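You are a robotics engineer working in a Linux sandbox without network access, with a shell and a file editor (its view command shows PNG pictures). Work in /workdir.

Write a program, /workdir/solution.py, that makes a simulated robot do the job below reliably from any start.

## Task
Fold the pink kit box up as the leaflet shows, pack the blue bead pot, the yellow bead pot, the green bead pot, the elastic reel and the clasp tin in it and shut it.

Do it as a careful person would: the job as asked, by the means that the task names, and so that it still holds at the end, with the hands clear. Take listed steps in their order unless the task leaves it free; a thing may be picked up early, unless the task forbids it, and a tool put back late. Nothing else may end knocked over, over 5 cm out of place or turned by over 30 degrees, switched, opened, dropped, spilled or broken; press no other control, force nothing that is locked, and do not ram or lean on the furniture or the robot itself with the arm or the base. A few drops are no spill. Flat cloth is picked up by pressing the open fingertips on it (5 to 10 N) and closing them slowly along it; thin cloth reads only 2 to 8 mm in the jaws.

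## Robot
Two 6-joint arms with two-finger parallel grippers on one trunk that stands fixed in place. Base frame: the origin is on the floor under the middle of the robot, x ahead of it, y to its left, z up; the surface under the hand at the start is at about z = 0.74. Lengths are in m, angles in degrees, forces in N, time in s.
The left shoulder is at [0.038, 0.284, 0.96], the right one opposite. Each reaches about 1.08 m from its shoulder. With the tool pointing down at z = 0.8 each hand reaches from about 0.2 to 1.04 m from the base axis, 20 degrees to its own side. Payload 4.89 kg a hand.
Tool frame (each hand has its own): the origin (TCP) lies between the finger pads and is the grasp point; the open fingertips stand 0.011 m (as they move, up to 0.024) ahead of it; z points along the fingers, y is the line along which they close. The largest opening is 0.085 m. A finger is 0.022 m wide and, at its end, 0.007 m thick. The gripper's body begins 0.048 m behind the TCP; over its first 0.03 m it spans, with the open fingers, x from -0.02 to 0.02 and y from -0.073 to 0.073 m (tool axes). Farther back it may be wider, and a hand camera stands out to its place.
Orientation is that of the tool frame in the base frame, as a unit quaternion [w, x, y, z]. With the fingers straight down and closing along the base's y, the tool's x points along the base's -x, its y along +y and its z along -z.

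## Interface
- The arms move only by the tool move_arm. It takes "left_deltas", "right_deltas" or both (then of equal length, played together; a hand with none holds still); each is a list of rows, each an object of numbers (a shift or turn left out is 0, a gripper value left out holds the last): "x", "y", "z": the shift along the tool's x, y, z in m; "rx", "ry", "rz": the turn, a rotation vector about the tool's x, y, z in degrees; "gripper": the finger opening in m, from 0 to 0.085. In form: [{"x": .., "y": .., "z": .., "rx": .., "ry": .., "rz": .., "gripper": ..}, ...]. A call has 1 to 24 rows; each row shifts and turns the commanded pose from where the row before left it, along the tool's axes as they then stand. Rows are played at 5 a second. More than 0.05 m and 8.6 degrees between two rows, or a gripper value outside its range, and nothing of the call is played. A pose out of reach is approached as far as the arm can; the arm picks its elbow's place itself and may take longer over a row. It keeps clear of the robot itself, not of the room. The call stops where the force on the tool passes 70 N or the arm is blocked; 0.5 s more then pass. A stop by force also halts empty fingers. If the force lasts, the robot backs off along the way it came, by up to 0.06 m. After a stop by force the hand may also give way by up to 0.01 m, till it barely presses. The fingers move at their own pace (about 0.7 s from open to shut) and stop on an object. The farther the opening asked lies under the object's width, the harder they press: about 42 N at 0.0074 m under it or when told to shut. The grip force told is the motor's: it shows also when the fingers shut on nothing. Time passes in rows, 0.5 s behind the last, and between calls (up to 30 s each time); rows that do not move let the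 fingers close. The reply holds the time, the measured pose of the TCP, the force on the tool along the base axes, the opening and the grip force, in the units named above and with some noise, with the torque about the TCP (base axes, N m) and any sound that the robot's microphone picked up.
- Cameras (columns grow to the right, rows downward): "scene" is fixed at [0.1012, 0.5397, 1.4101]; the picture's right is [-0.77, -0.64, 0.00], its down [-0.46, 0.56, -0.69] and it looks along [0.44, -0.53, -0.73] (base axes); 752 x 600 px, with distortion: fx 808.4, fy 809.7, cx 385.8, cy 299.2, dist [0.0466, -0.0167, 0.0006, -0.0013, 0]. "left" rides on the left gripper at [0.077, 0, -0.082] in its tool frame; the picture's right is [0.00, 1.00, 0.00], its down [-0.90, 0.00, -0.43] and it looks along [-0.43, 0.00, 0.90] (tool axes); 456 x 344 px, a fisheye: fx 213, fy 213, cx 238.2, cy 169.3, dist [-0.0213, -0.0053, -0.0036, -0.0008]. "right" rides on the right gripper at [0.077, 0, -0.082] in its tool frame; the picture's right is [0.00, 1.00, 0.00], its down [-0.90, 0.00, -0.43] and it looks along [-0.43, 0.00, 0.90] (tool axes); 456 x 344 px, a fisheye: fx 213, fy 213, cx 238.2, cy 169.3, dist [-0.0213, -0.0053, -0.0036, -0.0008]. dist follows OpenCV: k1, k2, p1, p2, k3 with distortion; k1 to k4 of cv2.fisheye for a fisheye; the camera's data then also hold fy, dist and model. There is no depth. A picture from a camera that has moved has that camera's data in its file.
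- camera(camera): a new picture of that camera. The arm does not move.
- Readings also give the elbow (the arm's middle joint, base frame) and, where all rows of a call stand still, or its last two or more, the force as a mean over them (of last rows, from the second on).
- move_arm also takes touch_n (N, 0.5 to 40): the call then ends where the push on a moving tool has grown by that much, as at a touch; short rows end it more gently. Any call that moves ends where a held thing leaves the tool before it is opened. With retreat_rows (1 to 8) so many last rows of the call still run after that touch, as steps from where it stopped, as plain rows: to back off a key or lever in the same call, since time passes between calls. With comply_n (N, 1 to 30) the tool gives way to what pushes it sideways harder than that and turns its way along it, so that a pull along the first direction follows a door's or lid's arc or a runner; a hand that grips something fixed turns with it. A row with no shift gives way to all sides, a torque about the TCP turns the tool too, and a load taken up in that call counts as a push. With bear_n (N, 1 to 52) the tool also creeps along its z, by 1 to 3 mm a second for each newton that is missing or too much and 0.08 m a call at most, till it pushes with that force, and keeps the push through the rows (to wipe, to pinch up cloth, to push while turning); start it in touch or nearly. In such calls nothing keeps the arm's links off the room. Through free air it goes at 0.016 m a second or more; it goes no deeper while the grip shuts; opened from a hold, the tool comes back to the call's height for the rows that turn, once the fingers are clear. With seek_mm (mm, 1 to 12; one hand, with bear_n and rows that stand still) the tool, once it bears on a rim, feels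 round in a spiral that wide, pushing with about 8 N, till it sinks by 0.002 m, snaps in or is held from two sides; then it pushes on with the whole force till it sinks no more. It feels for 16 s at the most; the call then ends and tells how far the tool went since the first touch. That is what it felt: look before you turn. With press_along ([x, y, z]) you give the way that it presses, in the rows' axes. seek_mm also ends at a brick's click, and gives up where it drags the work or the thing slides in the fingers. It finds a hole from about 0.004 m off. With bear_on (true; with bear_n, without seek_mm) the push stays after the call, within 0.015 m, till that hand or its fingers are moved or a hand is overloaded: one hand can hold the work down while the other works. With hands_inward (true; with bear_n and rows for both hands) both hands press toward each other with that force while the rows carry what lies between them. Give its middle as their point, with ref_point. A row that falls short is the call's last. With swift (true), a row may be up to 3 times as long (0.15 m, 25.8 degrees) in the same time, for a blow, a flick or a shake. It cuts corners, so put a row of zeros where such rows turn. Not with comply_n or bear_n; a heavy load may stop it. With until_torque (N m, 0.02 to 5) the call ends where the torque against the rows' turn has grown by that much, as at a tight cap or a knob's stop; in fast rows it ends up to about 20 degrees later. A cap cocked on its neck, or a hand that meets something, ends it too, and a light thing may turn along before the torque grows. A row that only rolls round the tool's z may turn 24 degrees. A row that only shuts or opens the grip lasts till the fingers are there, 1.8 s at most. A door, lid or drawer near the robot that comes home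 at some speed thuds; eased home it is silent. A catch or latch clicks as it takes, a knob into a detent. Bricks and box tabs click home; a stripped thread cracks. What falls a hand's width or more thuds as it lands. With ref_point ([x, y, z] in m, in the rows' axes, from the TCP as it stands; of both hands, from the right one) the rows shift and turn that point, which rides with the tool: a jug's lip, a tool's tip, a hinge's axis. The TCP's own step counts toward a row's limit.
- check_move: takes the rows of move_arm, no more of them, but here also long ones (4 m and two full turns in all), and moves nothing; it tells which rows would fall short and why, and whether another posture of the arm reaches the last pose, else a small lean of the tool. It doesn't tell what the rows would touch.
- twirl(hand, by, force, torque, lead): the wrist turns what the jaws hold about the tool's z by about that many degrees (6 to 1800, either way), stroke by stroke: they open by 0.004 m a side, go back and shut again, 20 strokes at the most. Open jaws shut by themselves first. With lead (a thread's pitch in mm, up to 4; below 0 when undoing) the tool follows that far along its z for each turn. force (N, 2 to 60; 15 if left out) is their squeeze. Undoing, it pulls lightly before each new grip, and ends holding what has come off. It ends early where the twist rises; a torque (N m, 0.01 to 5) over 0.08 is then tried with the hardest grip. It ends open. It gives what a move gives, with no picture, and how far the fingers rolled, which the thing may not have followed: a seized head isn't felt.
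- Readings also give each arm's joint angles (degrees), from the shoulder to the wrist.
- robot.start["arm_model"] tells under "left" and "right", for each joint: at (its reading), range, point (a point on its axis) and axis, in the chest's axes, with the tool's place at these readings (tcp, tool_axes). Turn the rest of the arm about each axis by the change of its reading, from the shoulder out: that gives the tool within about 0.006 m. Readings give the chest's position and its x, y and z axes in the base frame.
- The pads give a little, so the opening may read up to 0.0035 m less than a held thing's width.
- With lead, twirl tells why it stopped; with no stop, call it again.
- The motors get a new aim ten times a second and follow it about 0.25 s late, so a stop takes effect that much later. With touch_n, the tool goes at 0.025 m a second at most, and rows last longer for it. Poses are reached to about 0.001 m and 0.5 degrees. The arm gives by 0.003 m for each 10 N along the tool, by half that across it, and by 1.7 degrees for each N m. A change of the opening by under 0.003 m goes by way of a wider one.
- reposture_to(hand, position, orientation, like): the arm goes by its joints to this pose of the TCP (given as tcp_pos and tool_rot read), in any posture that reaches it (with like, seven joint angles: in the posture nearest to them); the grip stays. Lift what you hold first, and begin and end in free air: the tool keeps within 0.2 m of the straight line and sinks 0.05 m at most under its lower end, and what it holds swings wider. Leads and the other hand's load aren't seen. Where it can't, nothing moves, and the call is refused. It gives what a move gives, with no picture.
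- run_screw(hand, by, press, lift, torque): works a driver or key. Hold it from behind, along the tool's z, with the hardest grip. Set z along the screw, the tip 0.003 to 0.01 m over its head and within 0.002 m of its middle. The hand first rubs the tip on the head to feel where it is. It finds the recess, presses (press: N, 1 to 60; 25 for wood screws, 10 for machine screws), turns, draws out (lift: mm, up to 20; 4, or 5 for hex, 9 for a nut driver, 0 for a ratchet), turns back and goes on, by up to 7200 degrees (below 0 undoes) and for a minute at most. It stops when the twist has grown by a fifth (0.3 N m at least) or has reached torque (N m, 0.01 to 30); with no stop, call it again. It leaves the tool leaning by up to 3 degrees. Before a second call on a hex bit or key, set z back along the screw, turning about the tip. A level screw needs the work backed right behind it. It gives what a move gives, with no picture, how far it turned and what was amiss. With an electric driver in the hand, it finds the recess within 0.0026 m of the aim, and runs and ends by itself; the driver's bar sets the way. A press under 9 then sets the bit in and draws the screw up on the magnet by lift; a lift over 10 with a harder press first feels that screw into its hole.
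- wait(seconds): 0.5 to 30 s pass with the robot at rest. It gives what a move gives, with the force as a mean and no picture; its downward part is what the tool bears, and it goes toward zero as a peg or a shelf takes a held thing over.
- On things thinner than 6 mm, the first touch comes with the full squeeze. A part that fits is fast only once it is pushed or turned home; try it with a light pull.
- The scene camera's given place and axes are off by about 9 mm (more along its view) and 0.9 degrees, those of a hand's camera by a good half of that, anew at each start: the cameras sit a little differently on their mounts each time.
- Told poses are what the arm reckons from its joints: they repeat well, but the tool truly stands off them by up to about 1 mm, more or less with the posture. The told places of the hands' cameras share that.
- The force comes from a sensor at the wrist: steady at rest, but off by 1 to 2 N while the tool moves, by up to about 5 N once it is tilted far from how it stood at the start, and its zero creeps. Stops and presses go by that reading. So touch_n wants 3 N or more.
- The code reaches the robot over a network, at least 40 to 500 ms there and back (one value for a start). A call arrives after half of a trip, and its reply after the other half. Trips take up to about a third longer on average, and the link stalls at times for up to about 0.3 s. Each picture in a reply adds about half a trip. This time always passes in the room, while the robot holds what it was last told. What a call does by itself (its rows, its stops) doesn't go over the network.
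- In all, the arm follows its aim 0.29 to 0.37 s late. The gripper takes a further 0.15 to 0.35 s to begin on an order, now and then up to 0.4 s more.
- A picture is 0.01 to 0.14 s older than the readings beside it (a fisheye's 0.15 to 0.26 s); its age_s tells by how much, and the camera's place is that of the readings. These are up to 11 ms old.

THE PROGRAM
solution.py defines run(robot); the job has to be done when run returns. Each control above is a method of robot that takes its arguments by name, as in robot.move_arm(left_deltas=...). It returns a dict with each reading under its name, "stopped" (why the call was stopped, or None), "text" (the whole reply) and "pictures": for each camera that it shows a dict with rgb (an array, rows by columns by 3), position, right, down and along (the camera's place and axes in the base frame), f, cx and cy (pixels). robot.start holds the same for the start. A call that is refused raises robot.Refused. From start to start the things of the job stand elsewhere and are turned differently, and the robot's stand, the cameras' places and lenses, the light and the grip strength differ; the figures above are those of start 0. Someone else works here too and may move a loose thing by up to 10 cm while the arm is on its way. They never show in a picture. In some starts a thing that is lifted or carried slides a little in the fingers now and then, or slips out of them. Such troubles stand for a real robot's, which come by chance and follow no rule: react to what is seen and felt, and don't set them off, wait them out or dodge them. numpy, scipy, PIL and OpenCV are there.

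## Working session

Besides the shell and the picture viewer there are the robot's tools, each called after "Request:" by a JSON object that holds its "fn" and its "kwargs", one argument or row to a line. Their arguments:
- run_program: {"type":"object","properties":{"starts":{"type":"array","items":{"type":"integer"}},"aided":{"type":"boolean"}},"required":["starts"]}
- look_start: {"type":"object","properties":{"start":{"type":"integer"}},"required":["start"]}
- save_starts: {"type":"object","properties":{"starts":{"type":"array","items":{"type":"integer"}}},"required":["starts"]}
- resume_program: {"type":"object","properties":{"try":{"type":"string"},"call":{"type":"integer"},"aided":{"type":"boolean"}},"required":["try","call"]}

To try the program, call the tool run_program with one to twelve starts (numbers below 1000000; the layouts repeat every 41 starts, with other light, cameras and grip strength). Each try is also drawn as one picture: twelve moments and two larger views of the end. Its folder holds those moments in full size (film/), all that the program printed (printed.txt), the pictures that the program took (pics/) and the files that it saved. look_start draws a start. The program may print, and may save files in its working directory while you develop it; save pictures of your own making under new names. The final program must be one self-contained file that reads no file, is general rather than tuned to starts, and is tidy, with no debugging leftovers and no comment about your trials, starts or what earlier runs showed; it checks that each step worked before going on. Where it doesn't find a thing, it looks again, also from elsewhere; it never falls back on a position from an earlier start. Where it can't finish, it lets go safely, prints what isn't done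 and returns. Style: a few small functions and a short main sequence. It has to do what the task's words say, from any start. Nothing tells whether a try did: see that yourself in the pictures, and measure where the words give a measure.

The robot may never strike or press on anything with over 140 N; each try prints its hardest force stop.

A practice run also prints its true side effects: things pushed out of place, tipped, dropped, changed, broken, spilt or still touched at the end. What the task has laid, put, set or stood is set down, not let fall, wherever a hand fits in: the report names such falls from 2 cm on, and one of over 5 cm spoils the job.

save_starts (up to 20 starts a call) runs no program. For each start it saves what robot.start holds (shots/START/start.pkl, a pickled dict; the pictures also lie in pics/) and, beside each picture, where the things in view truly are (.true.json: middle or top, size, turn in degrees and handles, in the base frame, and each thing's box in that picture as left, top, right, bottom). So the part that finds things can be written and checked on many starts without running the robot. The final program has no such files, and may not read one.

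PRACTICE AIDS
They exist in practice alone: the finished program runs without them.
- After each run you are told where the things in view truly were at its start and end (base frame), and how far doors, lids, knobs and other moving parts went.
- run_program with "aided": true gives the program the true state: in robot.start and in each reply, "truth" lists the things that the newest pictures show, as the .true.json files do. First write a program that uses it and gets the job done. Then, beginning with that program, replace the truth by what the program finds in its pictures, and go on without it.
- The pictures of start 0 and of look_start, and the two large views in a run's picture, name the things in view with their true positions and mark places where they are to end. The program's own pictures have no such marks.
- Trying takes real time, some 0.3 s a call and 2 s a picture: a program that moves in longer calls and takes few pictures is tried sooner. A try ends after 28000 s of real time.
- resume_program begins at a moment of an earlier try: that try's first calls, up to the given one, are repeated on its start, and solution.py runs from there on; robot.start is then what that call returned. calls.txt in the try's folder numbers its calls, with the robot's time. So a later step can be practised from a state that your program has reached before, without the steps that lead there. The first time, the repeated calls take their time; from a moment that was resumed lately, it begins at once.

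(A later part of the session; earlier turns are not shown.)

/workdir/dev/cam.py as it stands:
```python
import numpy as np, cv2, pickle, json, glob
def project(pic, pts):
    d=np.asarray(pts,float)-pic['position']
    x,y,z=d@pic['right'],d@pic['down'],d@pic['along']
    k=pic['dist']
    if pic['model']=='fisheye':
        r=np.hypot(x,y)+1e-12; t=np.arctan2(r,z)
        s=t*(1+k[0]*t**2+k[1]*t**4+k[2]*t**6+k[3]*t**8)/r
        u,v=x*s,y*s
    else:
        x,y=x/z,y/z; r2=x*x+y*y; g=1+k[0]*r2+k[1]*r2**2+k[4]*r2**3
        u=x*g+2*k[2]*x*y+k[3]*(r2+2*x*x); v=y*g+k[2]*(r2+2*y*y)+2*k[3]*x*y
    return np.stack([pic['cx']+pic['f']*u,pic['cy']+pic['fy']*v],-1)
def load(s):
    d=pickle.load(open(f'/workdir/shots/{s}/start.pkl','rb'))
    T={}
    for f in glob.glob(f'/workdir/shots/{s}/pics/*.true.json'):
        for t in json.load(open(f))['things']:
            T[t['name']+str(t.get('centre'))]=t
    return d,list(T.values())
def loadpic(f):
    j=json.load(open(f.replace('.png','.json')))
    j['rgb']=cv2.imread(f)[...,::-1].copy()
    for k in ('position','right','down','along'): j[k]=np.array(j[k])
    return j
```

```bash
cd /workdir && awk '$1>=219 && $1<=279' runs/068_start82/moves.txt | cut -c1-200; ls runs/068_start82/pics | tail -40 | tr '\n' ' '; cat dev/src/d_cell.py
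```

```text
220 537.7 take>land>land l5 F[ 1.2  0.2 -0.2] g0.0588 r0 F[-0.5 -0.1  0.1] g0.0000
221 539.5 take>land>land l5 F[ 1.1  0.3 -0.6] g0.0588 r0 F[-0.7  0.2  0.5] g0.0000
222 540.9 bring>take>grip l1 F[ 1.1  0.4 -0.5] g0.0372 r0 F[-0.7  0.5  0.1] g0.0000
223 542.5 bring>begin>lift l4 F[ 0.8  0.5 -1.3] g0.0372 r0 F[-1.   0.6  0.5] g0.0000
224 544.5 bring>begin>travel l6 F[ 1.   0.1 -1.2] g0.0372 r0 F[-0.3 -0.1  0.1] g0.0000
226 547.2 pack>bring>lower l5 F[ 0.9  0.1 -0.3] g0.0372 r0 F[ 0.  -0.2  1. ] g0.0000
227 549.9 pack>bring>lower l9 F[ 0.5  0.6 -0.8] g0.0372 r0 F[-0.6 -0.1  0.3] g0.0000
228 551.5 pack>bring>grip l1 F[ 0.8  0.3 -1. ] g0.0456 r0 F[-0.6  0.   0.7] g0.0000
229 553.1 pack>bring>lift l4 F[ 0.8  0.  -1.4] g0.0456 r0 F[-0.2  0.2 -0.3] g0.0000
231 557.6 reach_for>begin>travel l17 F[ 0.5  0.7 -1. ] g0.0595 r0 F[-0.6  0.   0.5] g0.0000
233 559.7 take>land>land l5 F[0.1 0.5 0. ] g0.0595 r0 F[-0.2 -0.2 -0.2] g0.0000
234 561.5 take>land>land l5 F[ 0.6  0.5 -0.1] g0.0595 r0 F[-0.3  0.2 -0.1] g0.0000
235 563.1 bring>take>grip l1 F[0.8 0.  0.3] g0.0367 r0 F[-0.4  0.  -0.4] g0.0000
236 564.7 bring>begin>lift l4 F[ 0.7  0.4 -0.5] g0.0360 r0 F[-0.1  0.2 -0.2] g0.0000
237 567.0 bring>begin>travel l8 F[ 1.  -0.2 -0.6] g0.0360 r0 F[-0.6 -0.3 -0.6] g0.0000
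239 569.9 pack>bring>lower l5 F[ 0.2 -0.1 -0.1] g0.0360 r0 F[-0.4  0.1 -0.5] g0.0000
240 571.8 pack>bring>lower l9 F[0.3 0.2 0.7] g0.0360 r0 F[-0.6  0.1 -0.1] g0.0000
241 573.2 pack>bring>lift l3 F[ 1.1  0.5 -0.5] g0.0360 r0 F[-0.4  0.2  0. ] g0.0000
242 575.6 pack>bring>travel l8 F[ 0.7  1.2 -0.3] g0.0360 r0 F[-0.8  0.6 -0.1] g0.0000
243 577.4 pack>bring>lower l5 F[ 0.3  0.1 -0.1] g0.0360 r0 F[-0.7  0.4  0.5] g0.0000
244 579.4 pack>bring>lower l9 F[0.6 0.1 0. ] g0.0360 r0 F[-0.5  0.2 -0.1] g0.0000
245 581.0 let_go l1 F[ 0.3  0.1 -0.2] g0.0480 r0 F[-0.4 -0.1  0.1] g0.0000
246 583.2 let_go>lift l7 F[ 0.  -0.1 -0.4] g0.0480 r7 F[-0.5  0.4 -0.1] g0.0000
249 587.1 reach_for>begin>travel l6 F[ 0.6  0.1 -0.2] g0.0593 r6 F[-0.1  0.6 -0.6] g0.0000
251 589.2 take>land>land l5 F[ 0.6  0.6 -0.2] g0.0593 r0 F[ 0.   0.4 -0.6] g0.0000
252 591.0 take>land>land l5 F[ 0.8  0.7 -0.1] g0.0593 r0 F[-0.8  0.7 -0.4] g0.0000
253 592.6 bring>take>grip l1 F[0.7 1.  0.2] g0.0367 r0 F[-0.6  0.6  0.5] g0.0000
254 594.2 bring>begin>lift l4 F[ 0.3  0.4 -0.4] g0.0365 r0 F[-0.4  0.3  0.4] g0.0000
255 596.5 bring>begin>travel l8 F[0.7 0.1 0. ] g0.0360 r0 F[-1.   0.8 -0.1] g0.0000
257 599.1 pack>bring>lower l5 F[ 0.3  0.3 -0.1] g0.0360 r0 F[-0.4  0.2  0.2] g0.0000
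258 601.1 pack>bring>lower l9 F[1.  0.2 0.2] g0.0360 r0 F[-0.3 -0.1  0.3] g0.0000
259 602.5 pack>bring>lift l3 F[ 0.8  0.4 -0.6] g0.0360 r0 F[-0.4  0.1  0. ] g0.0000
260 604.9 pack>bring>travel l8 F[ 0.6  0.2 -0.8] g0.0360 r0 F[-0.9 -0.4 -0.2] g0.0000
261 606.7 pack>bring>lower l5 F[ 0.4  0.9 -0.1] g0.0360 r0 F[-0.5 -0.1  0.2] g0.0000
262 608.7 pack>bring>lower l9 F[0.7 0.9 1. ] g0.0360 r0 F[0.1 0.9 0.2] g0.0000
263 610.1 let_go l1 F[ 0.5  0.3 -0.1] g0.0480 r0 F[-0.6  0.5 -0.2] g0.0000
264 612.3 let_go>lift l7 F[ 0.2  0.4 -0.7] g0.0480 r0 F[ 0.   0.6 -0.1] g0.0000
267 616.2 reach_for>begin>travel l5 F[0.7 0.4 0.1] g0.0593 r0 F[-0.1  0.4 -0.1] g0.0000
269 618.3 take>land>land l5 F[ 0.4  0.1 -0.2] g0.0593 r0 F[-0.8  0.6 -0.4] g0.0000
270 620.1 take>land>land l5 F[ 0.5  0.9 -0.5] g0.0593 r0 F[-0.4  0.5  0.5] g0.0000
271 621.6 bring>take>grip l1 F[0.5 1.  0.4] g0.0365 r0 F[-0.7  0.9 -0.1] g0.0000
272 623.2 bring>begin>lift l4 F[ 0.8  0.4 -0.7] g0.0365 r0 F[-0.6 -0.1 -0.1] g0.0000
273 625.4 bring>begin>travel l7 F[ 0.4  0.  -0.8] g0.0365 r0 F[-0.3  0.7 -0.1] g0.0000
275 628.4 pack>bring>lower l5 F[ 0.6  0.2 -0.2] g0.0365 r0 F[-1.   0.1 -0.1] g0.0000
276 631.1 pack>bring>lower l9 F[0.4 0.  0.5] g0.0365 r0 F[-0.2 -0.1  0.2] g0.0000
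277 632.5 pack>bring>grip l1 F[ 0.3 -0.1  0. ] g0.0444 r0 F[-0.1 -0.6  0.1] g0.0000
278 634.1 pack>bring>lift l4 F[-0.2 -0.3 -0.4] g0.0444 r0 F[-0.4  0.1 -0.4] g0.0000
298_left.json 298_left.png 307_left.json 307_left.png 308_right.json 308_right.png 310_left.json 310_left.png 317_left.json 317_left.png 322_left.json 322_left.png 324_left.json 324_left.png 330_left.json 330_left.png 336_left.json 336_left.png 338_right.json 338_right.png 344_right.json 344_right.png 349_right.json 349_right.png 351_right.json 351_right.png 358_right.json 358_right.png 363_right.json 363_right.png 366_left.json 366_left.png 367_right.json 367_right.png 384_left.json 384_left.png 385_right.json 385_right.png 388_scene.json 388_scene.png # ---------------------------------------------------------------- planning

TRUNK = np.array([(x, y / 50, z) for y in range(-25, 26) for x, z in ((.15, .76), (.15, .8), (.11, .8))])
HALF_TURNS = [turn(Z, 0), turn(Z, 180)]


def crowding(clearance):
    """The cost of passing something this closely."""
    return 20 * np.exp(-np.maximum(clearance, -0.05) / 0.007)


def pressing(points, leans=(20, 30, 40)):
    """All the ways for a shut hand to stand on one of the points."""
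    poses = []
    for lean in [(0, 0)] + [(k * cos(to), k * sin(to)) for k in leans for to in range(0, 360, 30)]:
        for yaw in range(0, 360, 30):
            up = tool((0, 0, 0), yaw, lean)[2, :2].round(2)
            poses.append(tool((0, 0, 0), yaw, lean, at=(*(-np.sign(up) * (0.011, 0.006)), TIP)))
    return np.concatenate([shift(*point) @ poses for point in points])


class Job:
    """A hand at work in a frame that rides on the box."""

    def __init__(self, cell, hand, frame, spin):
        self.cell, self.hand, self.frame, self.spin = cell, hand, frame, spin

    def path(self, poses):
        return [self.cell.box.pose @ self.frame @ pose @ self.spin for pose in poses]

    def move(self, poses, **options):
        self.cell.arms.follow({self.hand: self.path(poses)}, **options)

    def push(self, poses, **options):
        """Moves, stands still and gives the force that the hand then meets."""
        self.move(poses + poses[-1:] * 3, **options)
        return self.cell.arms.load(self.hand)

    def land(self, pose):
        self.cell.arms.land({self.hand: self.path([pose])[0]})

    def grip(self, gap):
        arms = self.cell.arms
        arms.move({self.hand: [arms.aim[self.hand]]}, gaps={self.hand: gap})
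        return arms.opening(self.hand)


class Cell:
    """The robot and what it knows of the box, the things and the table."""

    def __init__(self, robot):
        self.arms = Arms(robot)
        self.mounts = {hand: np.zeros(6) for hand in HANDS}
        self.box = self.ground = self.holder = self.job = None
        self.things, self.packed, self.touched, self.failed = {}, {}, (), []

    def picture(self, hand):
        arms = self.arms
        picture = Picture(arms.robot.camera(camera=hand)['pictures'][hand], self.mounts[hand])
        fingers = hand_balls(arms.opening(hand))[:10]
        picture.blot_out(carry(arms.pose(hand), fingers[:, :3]), fingers[:, 3])
        return picture

    def note_things(self, pictures):
        """Keeps the best view of each thing."""
        finds = [find for picture in pictures
                 for find in spot_things(picture, self.box, self.packed.values()).items()]
        seen = {}
        for name, (pose, _) in sorted(finds, key=lambda find: find[1][1]):
            if name not in (*seen, *self.packed) and self.may_stand(name, pose[:3, 3]):
                seen[name] = self.things[name] = pose
        return seen

    def may_stand(self, name, place):
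        """Whether the place is on the table and not taken by something else."""
        ground = self.ground
        if ground and ground.read(np.minimum(ground.room, ground.inland), [[place]]) < 0:
            return False
        return all(norm(pose[:3, 3] - place) > 0.02 for own, pose in self.things.items() if own != name)

    def look(self, *hands, loose=()):
        """Brings the box and the things up to date."""
        pictures = [self.picture(hand) for hand in hands]
        box = track_box(self.box, pictures, loose)
        if not box:
            raise Trouble('the box does not look as it should')
        if len(hands) > 1 or abs(box.outlines()['floor'] - self.box.outlines()['floor']).max() > 0.015:
            self.box = box      # one camera alone tells only a clear move from noise
        self.note_things(pictures)

    def holds(self, points):
        """The ways to press on those of the box's points that the table bears."""
        inland = self.ground.read(self.ground.inland, carry(self.box.pose, points)[None])[0]
        return pressing(np.asarray(points)[inland >= min(0.015, inland.max())] + Z * CARD)

    def obstacles(self, without=(), stages=()):
        """All that a hand must not touch, with the box as it is and as it will be."""
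        points = [TRUNK] + ([self.ground.clutter] if self.ground else [])
        if self.box:
            points += [self.box.bent(angles).raised(without) for angles in ({}, *stages)]
        rim = [(0.022 * cos(a), 0.022 * sin(a), THING_HEIGHT) for a in range(0, 360, 30)]
        points += [carry(pose, rim) for name, pose in self.things.items() if name not in without]
        points += [carry(self.box.pose @ pose, rim) for pose in self.packed.values()]
        return cKDTree(np.vstack(points))

    def paths(self, keys, ways):
        """For each way: the key poses, with the way down to them and up again."""
        paths = [Job(self, None, *way).path(keys) for way in ways]
        return np.array([[lifted(path[0]), *path, lifted(path[-1])] for path in paths])

    def rate(self, hand, paths, gap, obstacles):
        """The cost of each of the paths for this hand, with its balls."""
        centres, radii, spare = arm_balls(hand, paths, gap)
        clearance = obstacles.query(centres, distance_upper_bound=0.12)[0] - radii
        cost = crowding(clearance).max(axis=1).sum(axis=-1) / 2 + crowding(1.5 * spare.min(axis=1))
        cost += 4 * (1 + paths[:, 0, 2, 2])
        return cost + rows_between(hand, self.arms.aim[hand], paths[:, 0]) / 15, centres, radii

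    def fits(self, job, pose):
        """Whether there is room for the hand, as open as it is, at this pose."""
        centres, radii, _ = arm_balls(job.hand, np.array(job.path([pose])), self.arms.gap[job.hand])
        return (self.obstacles().query(centres)[0] - radii).min() > -0.002

    def stands(self, hand, holds, stages):
        """Where the other hand might be meanwhile: the best poses with costs and balls."""
        aim = self.arms.aim[hand]
        if holds is None:
            poses = between(hand, lifted(aim), parked(hand), np.linspace(0, 1, 7))
        else:
            poses = np.array([aim] * (hand == self.holder) + list(self.box.pose @ holds))
        cost, centres, radii = self.rate(hand, poses[:, None], 0, self.obstacles((), stages))
        cost[0] -= 3 * (hand == self.holder)
        best = np.argsort(cost)[:500]
        return poses[best], cost[best], centres[best, 0], radii

    def choose(self, keys, ways, holds, gap, touched, stages, hands):
        """The hand and the way that do the key poses best, and the other hand's pose."""
        paths, obstacles, options = self.paths(keys, ways), self.obstacles(touched), []
        for hand, later_cost in hands.items():
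            cost, centres, radii = self.rate(hand, paths, gap, obstacles)
            cost += later_cost
            poses, extra, others, their_radii = self.stands(other(hand), holds, stages)
            for index in np.argsort(cost)[:6]:
                apart = cdist(others.reshape(-1, 3), centres[index].reshape(-1, 3)) - np.tile(radii, len(keys) + 2)
                apart = (apart.min(axis=1).reshape(len(poses), -1) - their_radii).min(axis=1)
                total = cost[index] + extra + crowding(apart - 0.04 * (holds is None))
                total += 8 * sum(job.hand == hand and np.allclose((job.frame, job.spin), ways[index], atol=0.01)
                                 for job in self.failed if job)
                options.append((total.min(), hand, ways[index], poses[total.argmin()]))
        total, *best = min(options, key=lambda option: option[0])
        if total > 200:
            raise Trouble('there is no room for the hands')
        return best

    def route_cost(self, paths, obstacles, gaps):
        """How much closer to anything the hands come on the way than at its ends."""
        balls = {hand: arm_balls(hand, np.array(paths.get(hand, [self.arms.aim[hand]])), gaps[hand])
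                 for hand in HANDS}
        (left, radii, _), (right, _, _) = balls.values()
        clearances = [(norm(left[:, :, None] - right[:, None]) - radii - radii[:, None]).min(axis=(1, 2))]
        clearances += [(obstacles.query(balls[hand][0], distance_upper_bound=0.12)[0] - radii).min(axis=1)
                       for hand in paths]
        clearances += [balls[hand][2] + 0.02 for hand in paths]
        costs = crowding(np.array(np.broadcast_arrays(*clearances)) - 0.01)
        return (costs.max(axis=1) - costs[:, [0, -1]].max(axis=1)).sum()

    def travel(self, goals, gaps=()):
        """Takes hands through free air to their goals, by a detour if need be."""
        aim, obstacles = self.arms.aim, self.obstacles()
        stops = {hand: {'a': aim[hand], 'A': lifted(aim[hand], 0.26), 'P': parked(hand),
                        'G': lifted(goal, 0.26), 'g': goal} for hand, goal in goals.items()}
        routes = []
        for codes in product(('aggg', 'aagg', 'aaag', 'aAGg', 'aPPg', 'aPGg', 'aAPg'), repeat=len(goals)):
            paths = {hand: [aim[hand]] for hand in goals}
            for leg in range(3):
                ends = {hand: (stops[hand][code[leg]], stops[hand][code[leg + 1]])
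                        for hand, code in zip(goals, codes)}
                count = int(max(rows_between(hand, *ends[hand]) for hand in goals) + 0.999)
                for hand in goals:
                    paths[hand].extend(between(hand, *ends[hand], np.linspace(0, 1, count + 1)[1:]))
            risk = self.route_cost(paths, obstacles, {**self.arms.gap, **dict(gaps)})
            routes.append((risk + len(paths[hand]) / 10, paths))
            if risk < 0.5 and len(routes) == 1:
                break
        paths = min(routes, key=lambda route: route[0])[1]
        self.arms.follow({hand: path[1:] + [goals[hand]] * 2 for hand, path in paths.items()}, gaps=gaps)

    def lift(self, *hands, height=HOVER):
        """Takes hands straight up to where they pass over the walls."""
        aim, holder = self.arms.aim, self.holder
        if holder in hands:
            self.holder = None
            if carry(aim[holder], Z * TIP)[2] > TABLE + 0.03:     # do not scrape over a wall's edge
                self.arms.move({holder: [aim[holder] @ shift(z=-0.016)]})
        paths = {hand: [lifted(aim[hand], height)] for hand in hands
                 if lifted(aim[hand], height)[2, 3] > aim[hand][2, 3] + 0.002}
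        if paths:
            self.arms.move(paths, step=0.03)

    def begin(self, keys, ways, holds=None, gap=0.0, touched=(), stages=(), hands=None):
        """Brings a hand over the first key pose, the other over a hold or out of the way.

        A way is a frame on the box with a spin of the tool.  `touched` names what
        the working hand may touch, and `stages` the folds that the box will go through.
        `hands` gives those that may work, each with what its ways will cost later on.
        """
        if self.holder and not self.still_holds(holds):
            self.lift(*HANDS)
        hand, way, stand = self.choose(keys, ways, holds, gap, touched, stages, hands or dict.fromkeys(HANDS, 0))
        job, helper = Job(self, hand, *way), other(hand)
        self.job, self.touched = job, touched
        goals, gaps = {hand: lifted(job.path(keys)[0]), helper: lifted(stand)}, {hand: gap, helper: 0}
        if np.allclose(stand, self.arms.aim[helper]):
            del goals[helper]
        self.lift(*goals)
        self.travel(goals, {hand: gaps[hand] for hand in goals if gaps[hand] != self.arms.gap[hand]})
        return job

    def begin_held(self, keys, ways, holds, press=0.013, **options):
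        """Sets a hand down at the first key pose, with the other pressing on one of the holds."""
        job = self.begin(keys, ways, holds, **options)
        self.look(*HANDS)
        if self.holder:
            job.land(keys[0])
            return job
        helper, holds = other(job.hand), self.box.pose @ holds
        hold = holds[abs(holds - self.arms.aim[helper])[:, :2].sum(axis=(1, 2)).argmin()]
        self.arms.land({job.hand: job.path(keys)[0], helper: shift(z=0.004) @ hold})
        self.holder = helper
        self.arms.follow({helper: [shift(z=-press) @ hold] * 3}, step=0.004)
        if self.arms.load(helper) < 1200 * press:
            raise Trouble('the holding hand does not bear on the card')
        return job

    def still_holds(self, holds):
        """Whether the holding hand stands about where one of the holds is."""
        if holds is None:
            return False
        tips = (self.box.pose @ holds @ shift(z=TIP))[:, :3, 3]
        return norm(tips - carry(self.arms.aim[self.holder], Z * TIP)).min() < 0.02


def other(hand):
    return 'right' if hand == 'left' else 'left'


def lifted(pose, height=HOVER):
    """The pose, raised until the fingertips are at least this far over the table."""
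    return shift(z=max(0.0, TABLE + height - carry(pose, Z * TIP)[2])) @ pose
```

```bash
cd /workdir && ls runs/068_start82/pics | grep png | tr '\n' ' '; sed -n 1,80p dev/rp.py
```

```text
000_left.png 000_right.png 000_scene.png 001_left.png 002_right.png 005_left.png 006_right.png 009_left.png 010_right.png 012_left.png 013_right.png 016_left.png 017_right.png 020_left.png 021_right.png 036_left.png 037_right.png 041_left.png 042_right.png 057_left.png 058_right.png 061_left.png 062_right.png 070_left.png 071_right.png 073_left.png 074_right.png 080_left.png 081_right.png 085_left.png 086_right.png 095_left.png 096_right.png 099_right.png 105_left.png 106_right.png 109_left.png 110_right.png 118_left.png 119_right.png 123_left.png 124_right.png 135_left.png 136_right.png 140_left.png 141_right.png 154_left.png 162_left.png 163_right.png 165_left.png 166_right.png 180_left.png 181_right.png 183_left.png 184_right.png 198_left.png 199_right.png 201_left.png 209_left.png 210_right.png 212_left.png 213_right.png 224_left.png 225_right.png 227_left.png 228_right.png 238_left.png 239_right.png 243_left.png 244_right.png 253_left.png 254_right.png 259_left.png 265_left.png 270_left.png 272_left.png 279_left.png 288_left.png 289_right.png 291_left.png 298_left.png 307_left.png 308_right.png 310_left.png 317_left.png 322_left.png 324_left.png 330_left.png 336_left.png 338_right.png 344_right.png 349_right.png 351_right.png 358_right.png 363_right.png 366_left.png 367_right.png 384_left.png 385_right.png 388_scene.png """offline access to a run's pictures"""
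import sys,glob,pickle,zlib,time,re;sys.path.insert(0,'/workdir/dev')
from cam import loadpic
exec(''.join(open(f).read() for f in sorted(glob.glob('/workdir/dev/src/*.py'))))
np.set_printoptions(precision=1,suppress=True,linewidth=200)
class Run:
    def __init__(s,n):
        s.R=R=glob.glob('/workdir/runs/%s'%n)[0]
        s.states={f.split('state_')[1][:-3].replace('_',' '):pickle.loads(zlib.decompress(open(f,'rb').read())) for f in glob.glob(R+'/state_*')}
        calls=[int(l.split()[0]) for l in open(R+'/calls.txt') if 'camera' in l]
        files=[f for f in sorted(glob.glob(R+'/pics/*.png')) if '/000_' not in f]
        s.files=dict(zip(calls[::-1],files[::-1]));s.mounts=next(iter(s.states.values()))['mounts']
    def pic(s,c,gap=0):
        f=s.files[c];p=Picture(loadpic(f),s.mounts['left' if 'left' in f else 'right'].copy())
        M=np.eye(4);M[:3]=np.transpose([(0,1,0),(-.902,0,-.431),(-.431,0,.902),(.077,0,-.082)]);b=hand_balls(gap)[:10]
        p.blot_out(carry(p.told@np.linalg.inv(M),b[:,:3]),b[:,3]);return p
    def looks(s):
        for l in pickle.load(open(s.R+'/looks.pk','rb')):
            l['box']=Box(*l['box']);l['pics']=lambda l=l:[s.pic(l['call']+i,g) for i,g in enumerate(l['gaps'])];yield l
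    def box(s,goal): return Box(*s.states[goal]['box'])
def overlay(p,box,txt=''):
    im=p.data['rgb'][...,::-1].copy()
    for _,px in faces_seen(box,p).values(): cv2.polylines(im,[np.int32(px*16)],True,(0,255,0),1,shift=4)
    cv2.putText(im,txt,(2,16),0,.6,(0,255,255),2);return im
def classes(p):
    im=p.data['rgb'][...,::-1]//3;im[p.pink]=(180,120,255);im[p.table]=(200,100,0);return im
def save(ims,cols,scale=1):
    ims=ims+[ims[0]*0]*(-len(ims)%cols);im=cv2.vconcat([cv2.hconcat(ims[i:i+cols]) for i in range(0,len(ims),cols)])
    cv2.imwrite('/workdir/dev/m.png',cv2.resize(im,None,fx=scale,fy=scale,interpolation=cv2.INTER_AREA))
def diff(a,b): D=np.linalg.inv(a)@b;return np.array([D[0,3]*1e3,D[1,3]*1e3,np.degrees(np.arctan2(D[1,0],D[0,0]))])
```

```bash
cd /workdir && python3 - <<'E'
import cv2
fs=['265','272','279','291','298','310','317','322','330']
ims=[cv2.imread(f'runs/068_start82/pics/{f}_left.png') for f in fs]
for i,f in zip(ims,fs): cv2.putText(i,f,(2,16),0,.6,(0,255,255),2)
cv2.imwrite('dev/m.png',cv2.vconcat([cv2.hconcat(ims[i:i+3]) for i in (0,3,6)]))
E
```

```text
(no output)
```

View /workdir/dev/m.png

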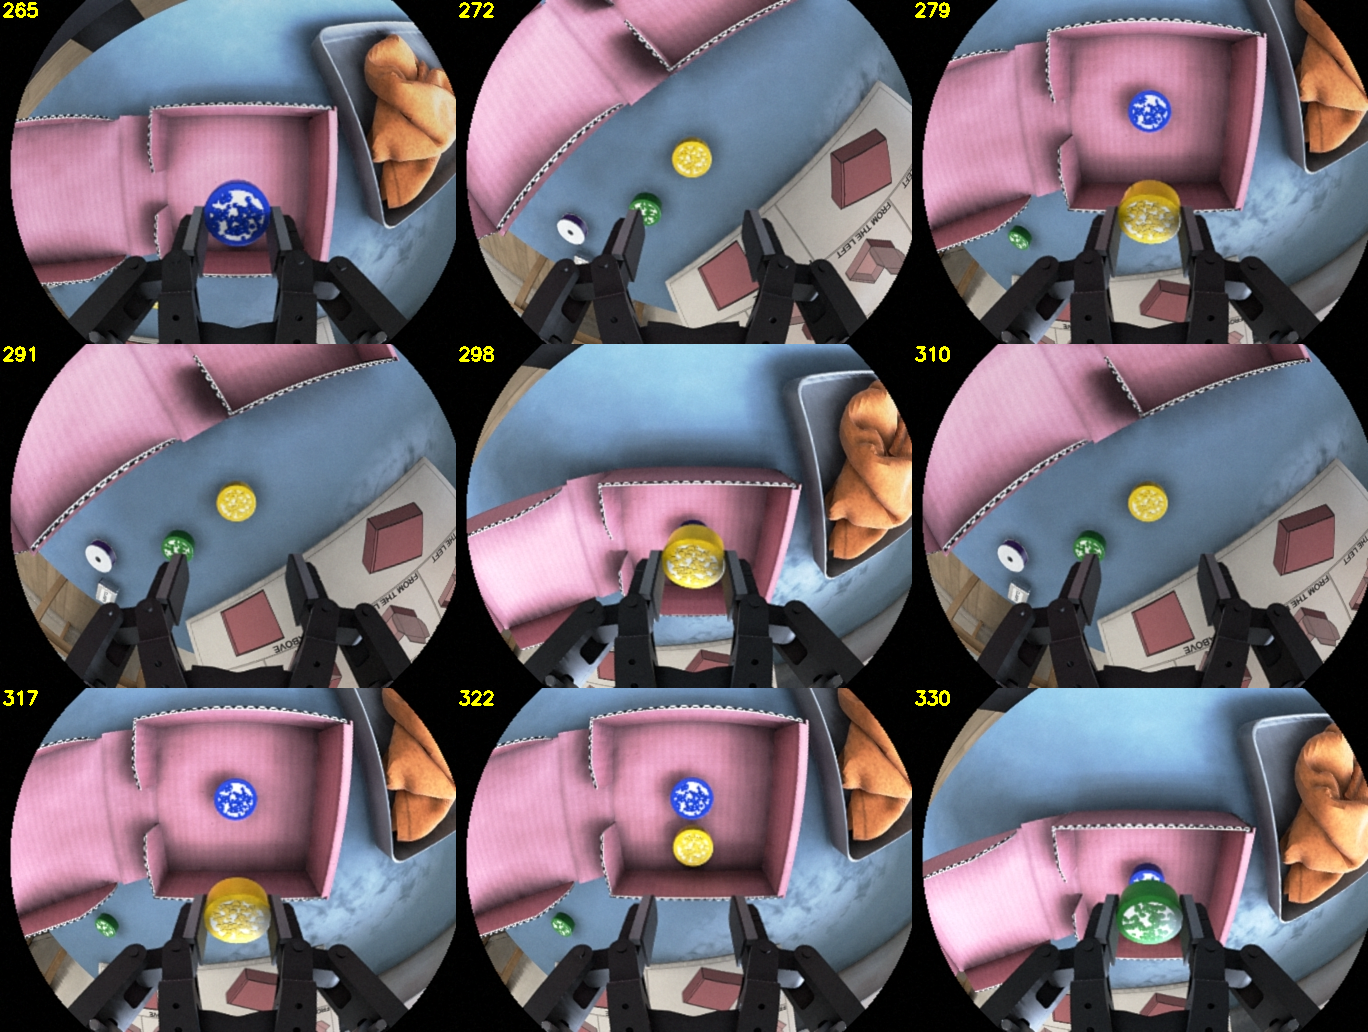

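```bash
cd /workdir && grep -n -B6 -A8 "rests at 120" runs/068_start85/log.txt | cut -c1-220; echo; grep -n "choose\|==\|moved" runs/068_start50/log.txt | cut -c1-170 | head -70; cat dev/src/b_see.py
```

```text
38-  118 look err[-0.6  0.2 -0.7] moved[-1.7 -2.4 -0.4] fw=90/? wt=82/? iw=97/?
39-  130 look err[-1.1 -0.7 -0.7] rw=88/90
40-== left wing in  call 130 t 330 real 460
41-  130 choose right spin 0 at [-7.2 24.2] | other tip [ 2.7 19.7  0.6] lean [ 10. -17.] yaw 2 | cost 4.2 (0.4s)
42-  134 look err[ 1.4 -0.2 -0.1] moved[2.4 0.5 0.6]
43-  146 look err[ 2.  -2.3  0.4] moved[-0.8 -2.3 -0.6] lw=120/91
44:PRINT left wing in: the left wing rests at 120 degrees
45-  149 look err[ 1.8 -2.1  0.3] lw=90/91
46-  149 choose right spin 0 at [-7.2 22.2] | other tip [ 2.7 19.7  0.6] lean [ 10. -17.] yaw 2 | cost 3.5 (0.5s)
47-  152 look err[ 2.1 -1.9  0.4]
48-  162 look err[ 1.8 -2.9  0.4]
49-== flap in  call 162 t 428 real 559
50-  162 choose left spin 0 at [0. 0.] | other tip [-11.6  22.3  10. ] lean [ 0. -3.] yaw -180 | cost 0.5 (0.0s)
51-  164 look err[ 1.8 -2.9  0.4] fw=90/90 wt=82/81 iw=97/98 lfe=90/90
52-  172 look err[0.4 2.6 0.5] moved[  8.2 -45.4  -4.9]

1:== blank found  call 0 t 0 real 0
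4:== right side up  call 14 t 20 real 57
5:  14 choose left spin 0 at [0. 0.] | other tip [-1.8 24.  15.8] lean [-0.  0.] yaw 13 | cost 0.3 (0.0s)
7:  22 look err[-0.9 -1.7  0.1] moved[ -7.8 -11.2  -0.3]
8:  22 choose left spin 0 at [ 7.6 -2. ] | other tip [-2.2  3.1  0.8] lean [-26.  14.] yaw 33 | cost 1.5 (0.5s)
10:  37 look err[ 0.3 -3.4 -0.2] moved[-3.6 -0.6 -0.3] rs=86/88 rfe=-14/-13 rbe=-13/-13
11:== left side up  call 37 t 84 real 165
12:  37 choose right spin 0 at [-7.6  2. ] | other tip [ 2.3 -2.5  0.6] lean [ 10. -17.] yaw 2 | cost 2.9 (0.5s)
15:== right back ear in  call 52 t 135 real 220
16:  52 choose right spin -90 at [0. 0.] | other tip [ 1.1 -3.   0.6] lean [-10. -17.] yaw -2 | cost 4.0 (0.4s)
19:== left back ear in  call 62 t 156 real 243
20:  62 choose right spin -60 at [0. 0.] | other tip [ 1.1 -3.  -0.7] lean [-10. -17.] yaw -2 | cost -2.1 (0.5s)
23:== right front ear in  call 71 t 173 real 275
24:  72 choose left spin 180 at [0. 0.] | other tip [3.  2.4 0.6] lean [-17.  10.] yaw 88 | cost 2.7 (0.6s)
27:== left front ear in  call 83 t 203 real 314
28:  83 choose left spin 180 at [0. 0.] | other tip [-3.   2.4  0.6] lean [17. 10.] yaw 92 | cost 3.5 (0.6s)
31:== front wall up  call 95 t 233 real 351
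32:  96 choose left spin 0 at [ 0.  -8.2] | other tip [1.1 4.  0.6] lean [-10.  17.] yaw 2 | cost 6.9 (0.1s)
35:== inner wall rolled over  call 109 t 271 real 396
36:  109 choose left spin 0 at [0. 0.] | other tip [0.6 3.5 0.7] lean [-10.  17.] yaw -28 | cost 6.8 (0.2s)
39:== right wing in  call 122 t 304 real 429
40:  123 choose left spin 0 at [0. 0.] | other tip [-1.1 10.3 13.3] lean [-8. 14.] yaw -20 | cost 0.4 (0.0s)
42:  134 look err[-0.5 -1.4  0.2] moved[  30.3 -169.7   14.8]
43:  134 choose left spin 180 at [ 7.2 20.2] | other tip [-3.4 24.2  0.9] lean [-34.  19.] yaw -96 | cost 3.3 (0.4s)
45:  150 look err[ 0.  -0.9  0. ] moved[-7.9  0.7 -1.2] rw=88/90
46:== left wing in  call 150 t 383 real 508
47:  150 choose left spin 0 at [-7.2 20.2] | other tip [ 2.7 24.7  0.6] lean [10. 17.] yaw -2 | cost 2.8 (0.4s)
49:  166 look err[ 1.4 -1.4  0.1] moved[ 4.8 -1.1  0.8] lw=88/92
50:== flap in  call 166 t 441 real 571
51:  166 choose left spin 0 at [0. 0.] | other tip [ 2.6 24.7 10. ] lean [10. 17.] yaw -2 | cost 1.7 (0.0s)
53:  177 look err[-0.4 -2.   0.2] moved[ 18.9 -10.   -5. ]
54:  177 choose right spin 0 at [ 0.  28.5] | other tip [ 0.6 18.5  0.7] lean [-10. -17.] yaw 28 | cost 2.5 (0.6s)
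55:  180 look err[ 0.3 -0.3 -0.2] moved[ 0.7  1.7 -0.3]
56:  191 look err[ 1.  -0.1  0.7] moved[-1.2 -1.9 -0.2] flap=73/74
57:== back wall creased  call 191 t 499 real 633
58:  191 choose right spin 0 at [0. 0.] | other tip [ 0.  -8.3  5.3] lean [  3. -10.] yaw -45 | cost 18.6 (0.0s)
59:  194 look err[-0.5 -0.2  0.7] moved[-1.5 -0.1  0. ]
60:  204 look err[-0.1 -1.1  0.4] moved[-1.6 -0.1 -0.2] bw=16/? lid=-3/?
61:== back wall up  call 204 t 526 real 665
62:  204 choose right spin 180 at [-3.   8.2] | other tip [-0.  -8.3  5.3] lean [  3. -10.] yaw -45 | cost 77.6 (0.0s)
64:  218 look err[-1.5 -0.1 -0.6] moved[-1.6  0.  -0.2] bw=37/? lid=2/2
65:== blue bead pot packed  call 218 t 568 real 711
66:  220 choose left spin 0 at [-13.7  -3.1] | other tip [-2.9 29.7 10. ] lean [-3. 27.] yaw -91 | cost 3.9 (0.1s)
67:  222 choose left spin 0 at [-13.8  -4.4] | other tip [-2.9 29.7 10. ] lean [-3. 27.] yaw -91 | cost 1.9 (0.1s)
68:  227 choose left spin 0 at [0.  0.4] | other tip [-2.9 29.7 10. ] lean [-3. 27.] yaw -91 | cost 1.0 (0.0s)
71:== yellow bead pot packed  call 235 t 597 real 736
72:  235 choose left spin 0 at [-14.6   3. ] | other tip [-2.9 29.8 10. ] lean [-3. 27.] yaw -91 | cost 6.4 (0.1s)
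73:  240 choose left spin 0 at [-4.3  0.4] | other tip [-2.9 29.8 10. ] lean [-3. 27.] yaw -91 | cost 6.9 (0.0s)
76:== green bead pot packed  call 248 t 620 real 757
77:  248 choose left spin 0 at [-21.3  10.4] | other tip [-2.9 29.8 10. ] lean [-3. 27.] yaw -91 | cost 5.9 (0.1s)
78:  253 choose left spin 0 at [4.3 0.4] | other tip [-2.9 29.8 10. ] lean [-3. 27.] yaw -91 | cost 7.1 (0.0s)
81:== elastic reel packed  call 261 t 642 real 778
82:  261 choose right spin 0 at [-21.9  26.8] | other tip [ 4.3  0.4 10. ] lean [-0.  0.] yaw -0 | cost 6.0 (0.1s)
83:  266 choose right spin 0 at [0.  5.1] | other tip [  2.6 -16.5  26.7] lean [-0.  0.] yaw 4 | cost 6.9 (0.0s)
86:== clasp tin packed  call 274 t 667 real 826
87:  274 choose right spin 0 at [-19.7  38.6] | other tip [  2.7 -16.5  26.7] lean [ 0. -0.] yaw 4 | cost 7.7 (0.0s)
88:  280 choose right spin 0 at [-0.  -3.9] | other tip [  2.2 -19.9  30. ] lean [-0.  0.] yaw 5 | cost 36.2 (0.0s)
91:== lid shut  call 289 t 699 real 855
92:  289 choose right spin 0 at [-3.   8.2] | other tip [-0.  -8.3  5.3] lean [  3. -26.] yaw -91 | cost 20.2 (0.0s)
93:  292 look err[3.1 2.7 1.2] moved[4.7 1.8 1.7]
94:  309 look err[ 0.3 -0.2 -0.1] moved[-3.9 -3.8 -0.2] bw=88/? lid=93/93 flap=87/87
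95:== hands clear  call 309 t 755 real 933
# ---------------------------------------------------------------- seeing

def sample(image, pixels):
    """The image's values at rows of (column, row) places, 0 outside it."""
    return cv2.remap(np.float32(image), np.float32(pixels), None, cv2.INTER_LINEAR)


def disc(size):
    return cv2.getStructuringElement(cv2.MORPH_ELLIPSE, (size, size))


class Picture:
    """A hand camera's picture; `mount` corrects the camera's told place."""

    def __init__(self, data, mount):
        self.data, self.mount = data, mount
        self.told = np.eye(4)
        self.told[:3] = np.transpose([data[key] for key in ('right', 'down', 'along', 'position')])
        rgb = cv2.GaussianBlur(np.float32(data['rgb']), (0, 0), 0.7) + 4
        self.red = rgb[..., 0]
        self.lit = rgb.max(axis=2) > 45
        self.hidden = np.zeros(self.red.shape, np.uint8)
        tint = cv2.GaussianBlur(np.log(rgb[..., ::2] / rgb[..., 1:2]), (0, 0), 0.7)
        bluish = self.lit & (tint[..., 0] < -0.12) & (tint[..., 1] > 0.03)
        # How much redder and bluer than the table each pixel is.
        self.tint = tint - (np.median(tint[bluish], axis=0) if bluish.any() else (-0.22, 0.14))
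        redder, bluer = self.tint[..., 0], self.tint[..., 1]
        self.pink = self.lit & (redder + bluer > 0.15) & (redder > bluer.clip(0.14)) & (bluer > -0.17)
        self.table = self.lit & (abs(redder + bluer) < 0.11) & (abs(bluer - redder - 0.06) < 0.2)

    def frame(self):
        return self.told @ shift(*self.mount[:3]) @ turn(self.mount[3:], 1)

    def pixels(self, points):
        local = carry(np.linalg.inv(self.frame()), points)
        off_axis = norm(local[..., :2]) + 1e-9
        angle = np.minimum(np.arctan2(off_axis, local[..., 2]), 1.5)
        bent = angle * np.polyval([*self.data['dist'][3::-1], 1], angle ** 2)
        focal, centre = (self.data['f'], self.data['fy']), (self.data['cx'], self.data['cy'])
        return centre + local[..., :2] * (bent / off_axis)[..., None] * focal

    def blot_out(self, centres, radii):
        """Takes what these balls hide for neither card nor table."""
        for pixel, radius, away in zip(self.pixels(centres), radii, norm(centres - self.told[:3, 3])):
            if away > 0.05:
                cv2.circle(self.hidden, np.int32(pixel), int(1.4 * self.data['f'] * radius / away), 1, -1)
        self.pink[self.hidden > 0] = self.table[self.hidden > 0] = False


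class Chart:
    """A square grid over the table, to draw pictures on as seen from above."""

    def __init__(self, centre, half, pitch):
        self.corner, self.pitch = np.asarray(centre[:2]) - half, pitch
        self.size = int(2 * half / pitch)

    def cells(self, points):
        return (np.asarray(points)[..., :2] - self.corner) / self.pitch

    def places(self, cells, height=0.0):
        flat = self.corner + np.asarray(cells) * self.pitch
        return np.concatenate([flat, np.full_like(flat[..., :1], TABLE + height)], axis=-1)

    def points(self, height=0.0):
        return self.places(np.indices((self.size, self.size)).T, height)

    def footprint(self, box):
        mask = np.zeros((self.size, self.size), np.uint8)
        for line in box.outlines().values():
            cv2.fillPoly(mask, [np.int32(self.cells(line) * 16)], 1, shift=4)
        return mask


def search_box(angles, yaws, pictures):
    """The rough pose at which a box, so folded, best covers what is pink."""
    chart, stencil = Chart((0.55, 0), 0.8, 0.006), Chart((0, 0), 0.372, 0.006)
    votes = sum(sample(p.pink - 1.0 * p.table, p.pixels(chart.points())) for p in pictures)
    votes = np.clip(votes, -1, 1)
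    finds = []
    for yaw in yaws:
        inside = np.float32(stencil.footprint(Box(turn(Z, yaw), angles)))
        around = cv2.dilate(inside, disc(9)) - inside
        _, score, _, corner = cv2.minMaxLoc(cv2.matchTemplate(votes, inside - around, cv2.TM_CCORR))
        finds.append((score / inside.sum(), yaw, corner))
    score, yaw, corner = max(finds)
    if score < 0.35:
        return None
    return Box(shift(*chart.places(corner + stencil.cells((0, 0)))) @ turn(Z, yaw), angles)


def faces_seen(box, picture):
    """For each panel: the outline of its face toward the camera, and that in pixels."""
    eye, faces = picture.frame()[:3, 3], {}
    for name, frame in box.frames().items():
        facing = np.sign(carry(np.linalg.inv(frame), eye)[2] - CARD / 2)
        line = (PANELS[name].outline + facing * Z * CARD / 2)[::1 if facing > 0 else -1]
        faces[name] = line, picture.pixels(carry(frame, line))
    return faces


def silhouette(faces, picture):
    mask = np.zeros(picture.red.shape, np.uint8)
    for _, pixels in faces.values():
        cv2.fillPoly(mask, [np.int32(pixels * 16)], 1, shift=4)
    return mask


def match_edges(box, picture, reach):
    """Pairs outline points with the card's edges that lie within `reach` pixels.

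    Gives (panel, points on the blank, pixels of the edges, their normals).
    """
    faces = faces_seen(box, picture)
    inside = silhouette(faces, picture)
    steps = np.arange(-reach, reach + 0.1, 0.25)
    for name, (line, pixels) in faces.items():
        run = np.roll(pixels, -1, axis=0) - pixels
        line, pixels = (line + np.roll(line, -1, axis=0)) / 2, pixels + run / 2
        normals = unit(run[:, ::-1] * (-1, 1))

        def across(image, offsets):
            return sample(image, pixels[:, None] + normals[:, None] * offsets[:, None])

        usable = across(inside, np.arange(2.5, 11, 2)).max(axis=1) < 0.5
        beyond = picture.table
        if name.endswith('ear') and box.angles[name] > 45 and box.angles['wall top'] < 45:
            usable, beyond = abs(line[:, 0]) > 0.115, picture.table | picture.pink
        drop = across(picture.red, steps - 1) - across(picture.red, steps + 1)
        drop *= (across(picture.pink, steps - 2.5) > 0.5) & (across(beyond, steps + 8) > 0.5)
        best = drop.argmax(axis=1)
        found = usable & (drop.max(axis=1) > 12) & (best > 0) & (best < len(steps) - 1)
        if found.any():
            yield name, line[found], (pixels + normals * steps[best, None])[found], normals[found]


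def fit_box(box, pictures, loose=(), mounts=()):
    """Fits the box's pose, its `loose` creases and any mounts given to the pictures."""
    bent = [name for name, angle in box.angles.items() if angle or name in loose]
    doubt = np.array([0.004, 0.004, 1.5] + [8 if name in loose else 1 for name in bent]
                     + [.003, .003, .005, .4, .4, .4] * len(mounts))

    def guess(values, names=bent):
        x, y, yaw, *rest = values * doubt
        for mount, correction in zip(mounts, np.reshape(rest[len(bent):], (-1, 6))):
            mount[:] = correction
        changed = {name: box.angles[name] + change for name, change in zip(bent, rest) if name in names}
        return Box(box.pose @ shift(x, y) @ turn(Z, yaw), {**box.angles, **changed})

    def misses(values):
        frames = guess(values).frames()
        return np.concatenate([[]] + [((picture.pixels(carry(frames[name], line)) - pixels) * normals).sum(axis=1)
                                      for picture, name, line, pixels, normals in matches])

    values = np.zeros(len(doubt))
    for reach in (16, 10, 5, 3):
        matches = [(picture, *match) for picture in pictures
                   for match in match_edges(guess(values), picture, reach)]
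        for spread in (reach, reach / 4):
            weights = 1 / np.hypot(1, misses(values) / spread)
            values = least_squares(lambda v: np.r_[v, weights * misses(v)], values, method='lm', ftol=0.01).x
    return guess(values, loose)


def covered(box, pictures, rim=0):
    """How many pixels show card, and how many table, where the box should be."""
    insides = [cv2.erode(silhouette(faces_seen(box, p), p), disc(2 * rim + 1)) > 0 for p in pictures]
    return np.sum([(p.pink[inside].sum(), p.table[inside].sum()) for p, inside in zip(pictures, insides)], axis=0)


def track_box(box, pictures, loose=(), mounts=()):
    """Fits the box, trying other places and angles of its loose creases too; None if it is not there."""
    def edges_met(rival):
        return sum(len(line) for picture in pictures for _, line, *_ in match_edges(rival, picture, 2))

    def best_of(rivals):
        gains = [covered(rival, pictures) @ (1, -1) + 700 * (rival is box) for rival in [box] + rivals]
        return fit_box(rivals[np.argmax(gains) - 1], pictures, loose) if np.argmax(gains) else box

    box = fit_box(box, pictures, loose, mounts)
    for name in loose:
        box = best_of([box.bent({name: angle}) for angle in range(-20, 151, 10)])
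    moved = best_of([Box(box.pose @ shift(*step), box.angles) for step in grid(*[np.arange(-2, 3) * 0.014] * 2)])
    box = max(box, moved, key=edges_met)
    card, table = covered(box, pictures, rim=3)
    return box if table <= 0.04 * card else None


def rectangle(mask):
    return cv2.minAreaRect(cv2.findNonZero(np.uint8(mask)))


def hull(mask):
    points = cv2.findNonZero(np.uint8(mask))
    filled = np.zeros(mask.shape, np.uint8)
    return filled if points is None else cv2.fillConvexPoly(filled, cv2.convexHull(points), 1)


def largest_part(mask):
    parts, _ = ndimage.label(cv2.morphologyEx(np.uint8(mask), cv2.MORPH_OPEN, disc(5)))
    return parts == np.bincount(parts.ravel(), minlength=2)[1:].argmax() + 1


def name_thing(tint, top_sides, contrast):
    """Tells the pots by their colour, the reel and the tin by their white tops."""
    redder, bluer = tint
    short, long = sorted(top_sides)
    if long > 0.058:
        return None
    if bluer > 0.08 and bluer > redder:
        return 'blue bead pot'
    if redder < 0.08:
        return 'green bead pot' if redder + bluer < -0.2 else None
    if bluer < -0.3:
        return 'yellow bead pot' if redder < 0.45 else None
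    if contrast < 1.15:
        return None
    if 0.038 < short and long < min(0.05, 1.17 * short):
        return 'elastic reel'
    return 'clasp tin' if 0.027 < short < 0.04 and long > max(0.042, 1.25 * short) else None


def spot_things(picture, box, packed=()):
    """The things in the picture but those `packed`: for each, its pose and how poor the view of it is."""
    eye = picture.frame()[:3, 3]
    chart = Chart(eye, 1.2 * (eye[2] - TABLE), 0.0016)
    points = chart.points(THING_HEIGHT)
    pixels = picture.pixels(points)
    red, tint = sample(picture.red, pixels), sample(picture.tint, pixels)
    usual = cv2.medianBlur(np.uint8(red.clip(0, 255)), 61)
    card = picture.pink & cv2.dilate(silhouette(faces_seen(box, picture), picture), disc(7))
    ground = (sample(picture.table, pixels) > 0.5) & (red < 1.17 * usual) | (sample(card, pixels) > 0.5)
    ground |= hull(largest_part(ground)) == 0       # what lies beyond the table's edge
    for pose in packed:
        ground |= norm(points - carry(box.pose @ pose, Z * THING_HEIGHT)) < 0.023
    odd = cv2.morphologyEx(np.uint8(~ground), cv2.MORPH_CLOSE, disc(3))
    cores, count = ndimage.label(cv2.erode(odd, disc(15)))
    hidden, things = sample(picture.hidden, pixels), {}
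    for index in range(1, count + 1):
        blob = cv2.dilate(np.uint8(cores == index), disc(15)) > 0
        if not 0.0008 < blob.sum() * chart.pitch ** 2 < 0.0036 or hidden[blob].mean() > 0.05:
            continue
        around = (cv2.dilate(np.uint8(blob), disc(9)) > 0) & ~blob
        dim, bright = np.percentile(red[blob], (40, 80))
        centre, sides, yaw = rectangle(blob & (red >= 0.9 * dim))
        name = name_thing(tint[blob].mean(axis=0), np.multiply(sides, chart.pitch),
                          bright / (np.median(red[around]) + 1))
        if not name or ground[around].mean() < 0.6:
            continue
        place = chart.places(centre)
        if name.endswith('pot'):    # top and side together have their middle halfway up
            place = chart.places(rectangle(blob)[0])
            place[:2] += (place - eye)[:2] * THING_HEIGHT / 2 / (eye[2] - TABLE)
        poorness = norm(place - eye) + norm((place - eye)[:2])
        if poorness < things.get(name, (None, np.inf))[1]:
            things[name] = shift(*place) @ turn(Z, yaw + 90 * (sides[0] > sides[1])), poorness
    return things


class Ground:
    """Where the table ends and what else stands on it."""

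    def __init__(self, box, pictures):
        self.chart = chart = Chart(box.pose[:3, 3], 0.6, 0.005)
        views = [picture.pixels(chart.points()) for picture in pictures]
        table = sum(sample(p.table, view) for p, view in zip(pictures, views)) > 0.9
        table = cv2.morphologyEx(np.uint8(table), cv2.MORPH_OPEN, disc(3)) > 0
        card = cv2.dilate(chart.footprint(box), disc(3)) > 0
        parts, _ = ndimage.label(table | card)
        free = parts == np.bincount(parts[card]).argmax()
        top = hull(free & table)
        depth = ndimage.distance_transform_edt
        self.inland = (depth(top) - depth(1 - top)) * chart.pitch
        taken = cv2.morphologyEx(np.uint8((top > 0) & ~free), cv2.MORPH_OPEN, disc(13))
        self.room = (depth(1 - taken) - depth(taken)) * chart.pitch
        # The basket with the orange cloth is low; anything else may lean up high.
        cloth = sum(sample(p.lit & (p.tint[..., 0] - p.tint[..., 1] > 0.9), view)
                    for p, view in zip(pictures, views)) > 0.9
        parts, count = ndimage.label(taken)
        low = np.nan_to_num(ndimage.mean(cloth, parts, range(count + 1))) > 0.3
        heights = np.minimum(0.03 + 1.7 * -self.room, np.where(low[parts], 0.07, 0.28))
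        self.clutter = (chart.points() + Z * heights[..., None])[::2, ::2][taken[::2, ::2] > 0]

    def read(self, layer, points):
        return sample(layer, self.chart.cells(points))
```

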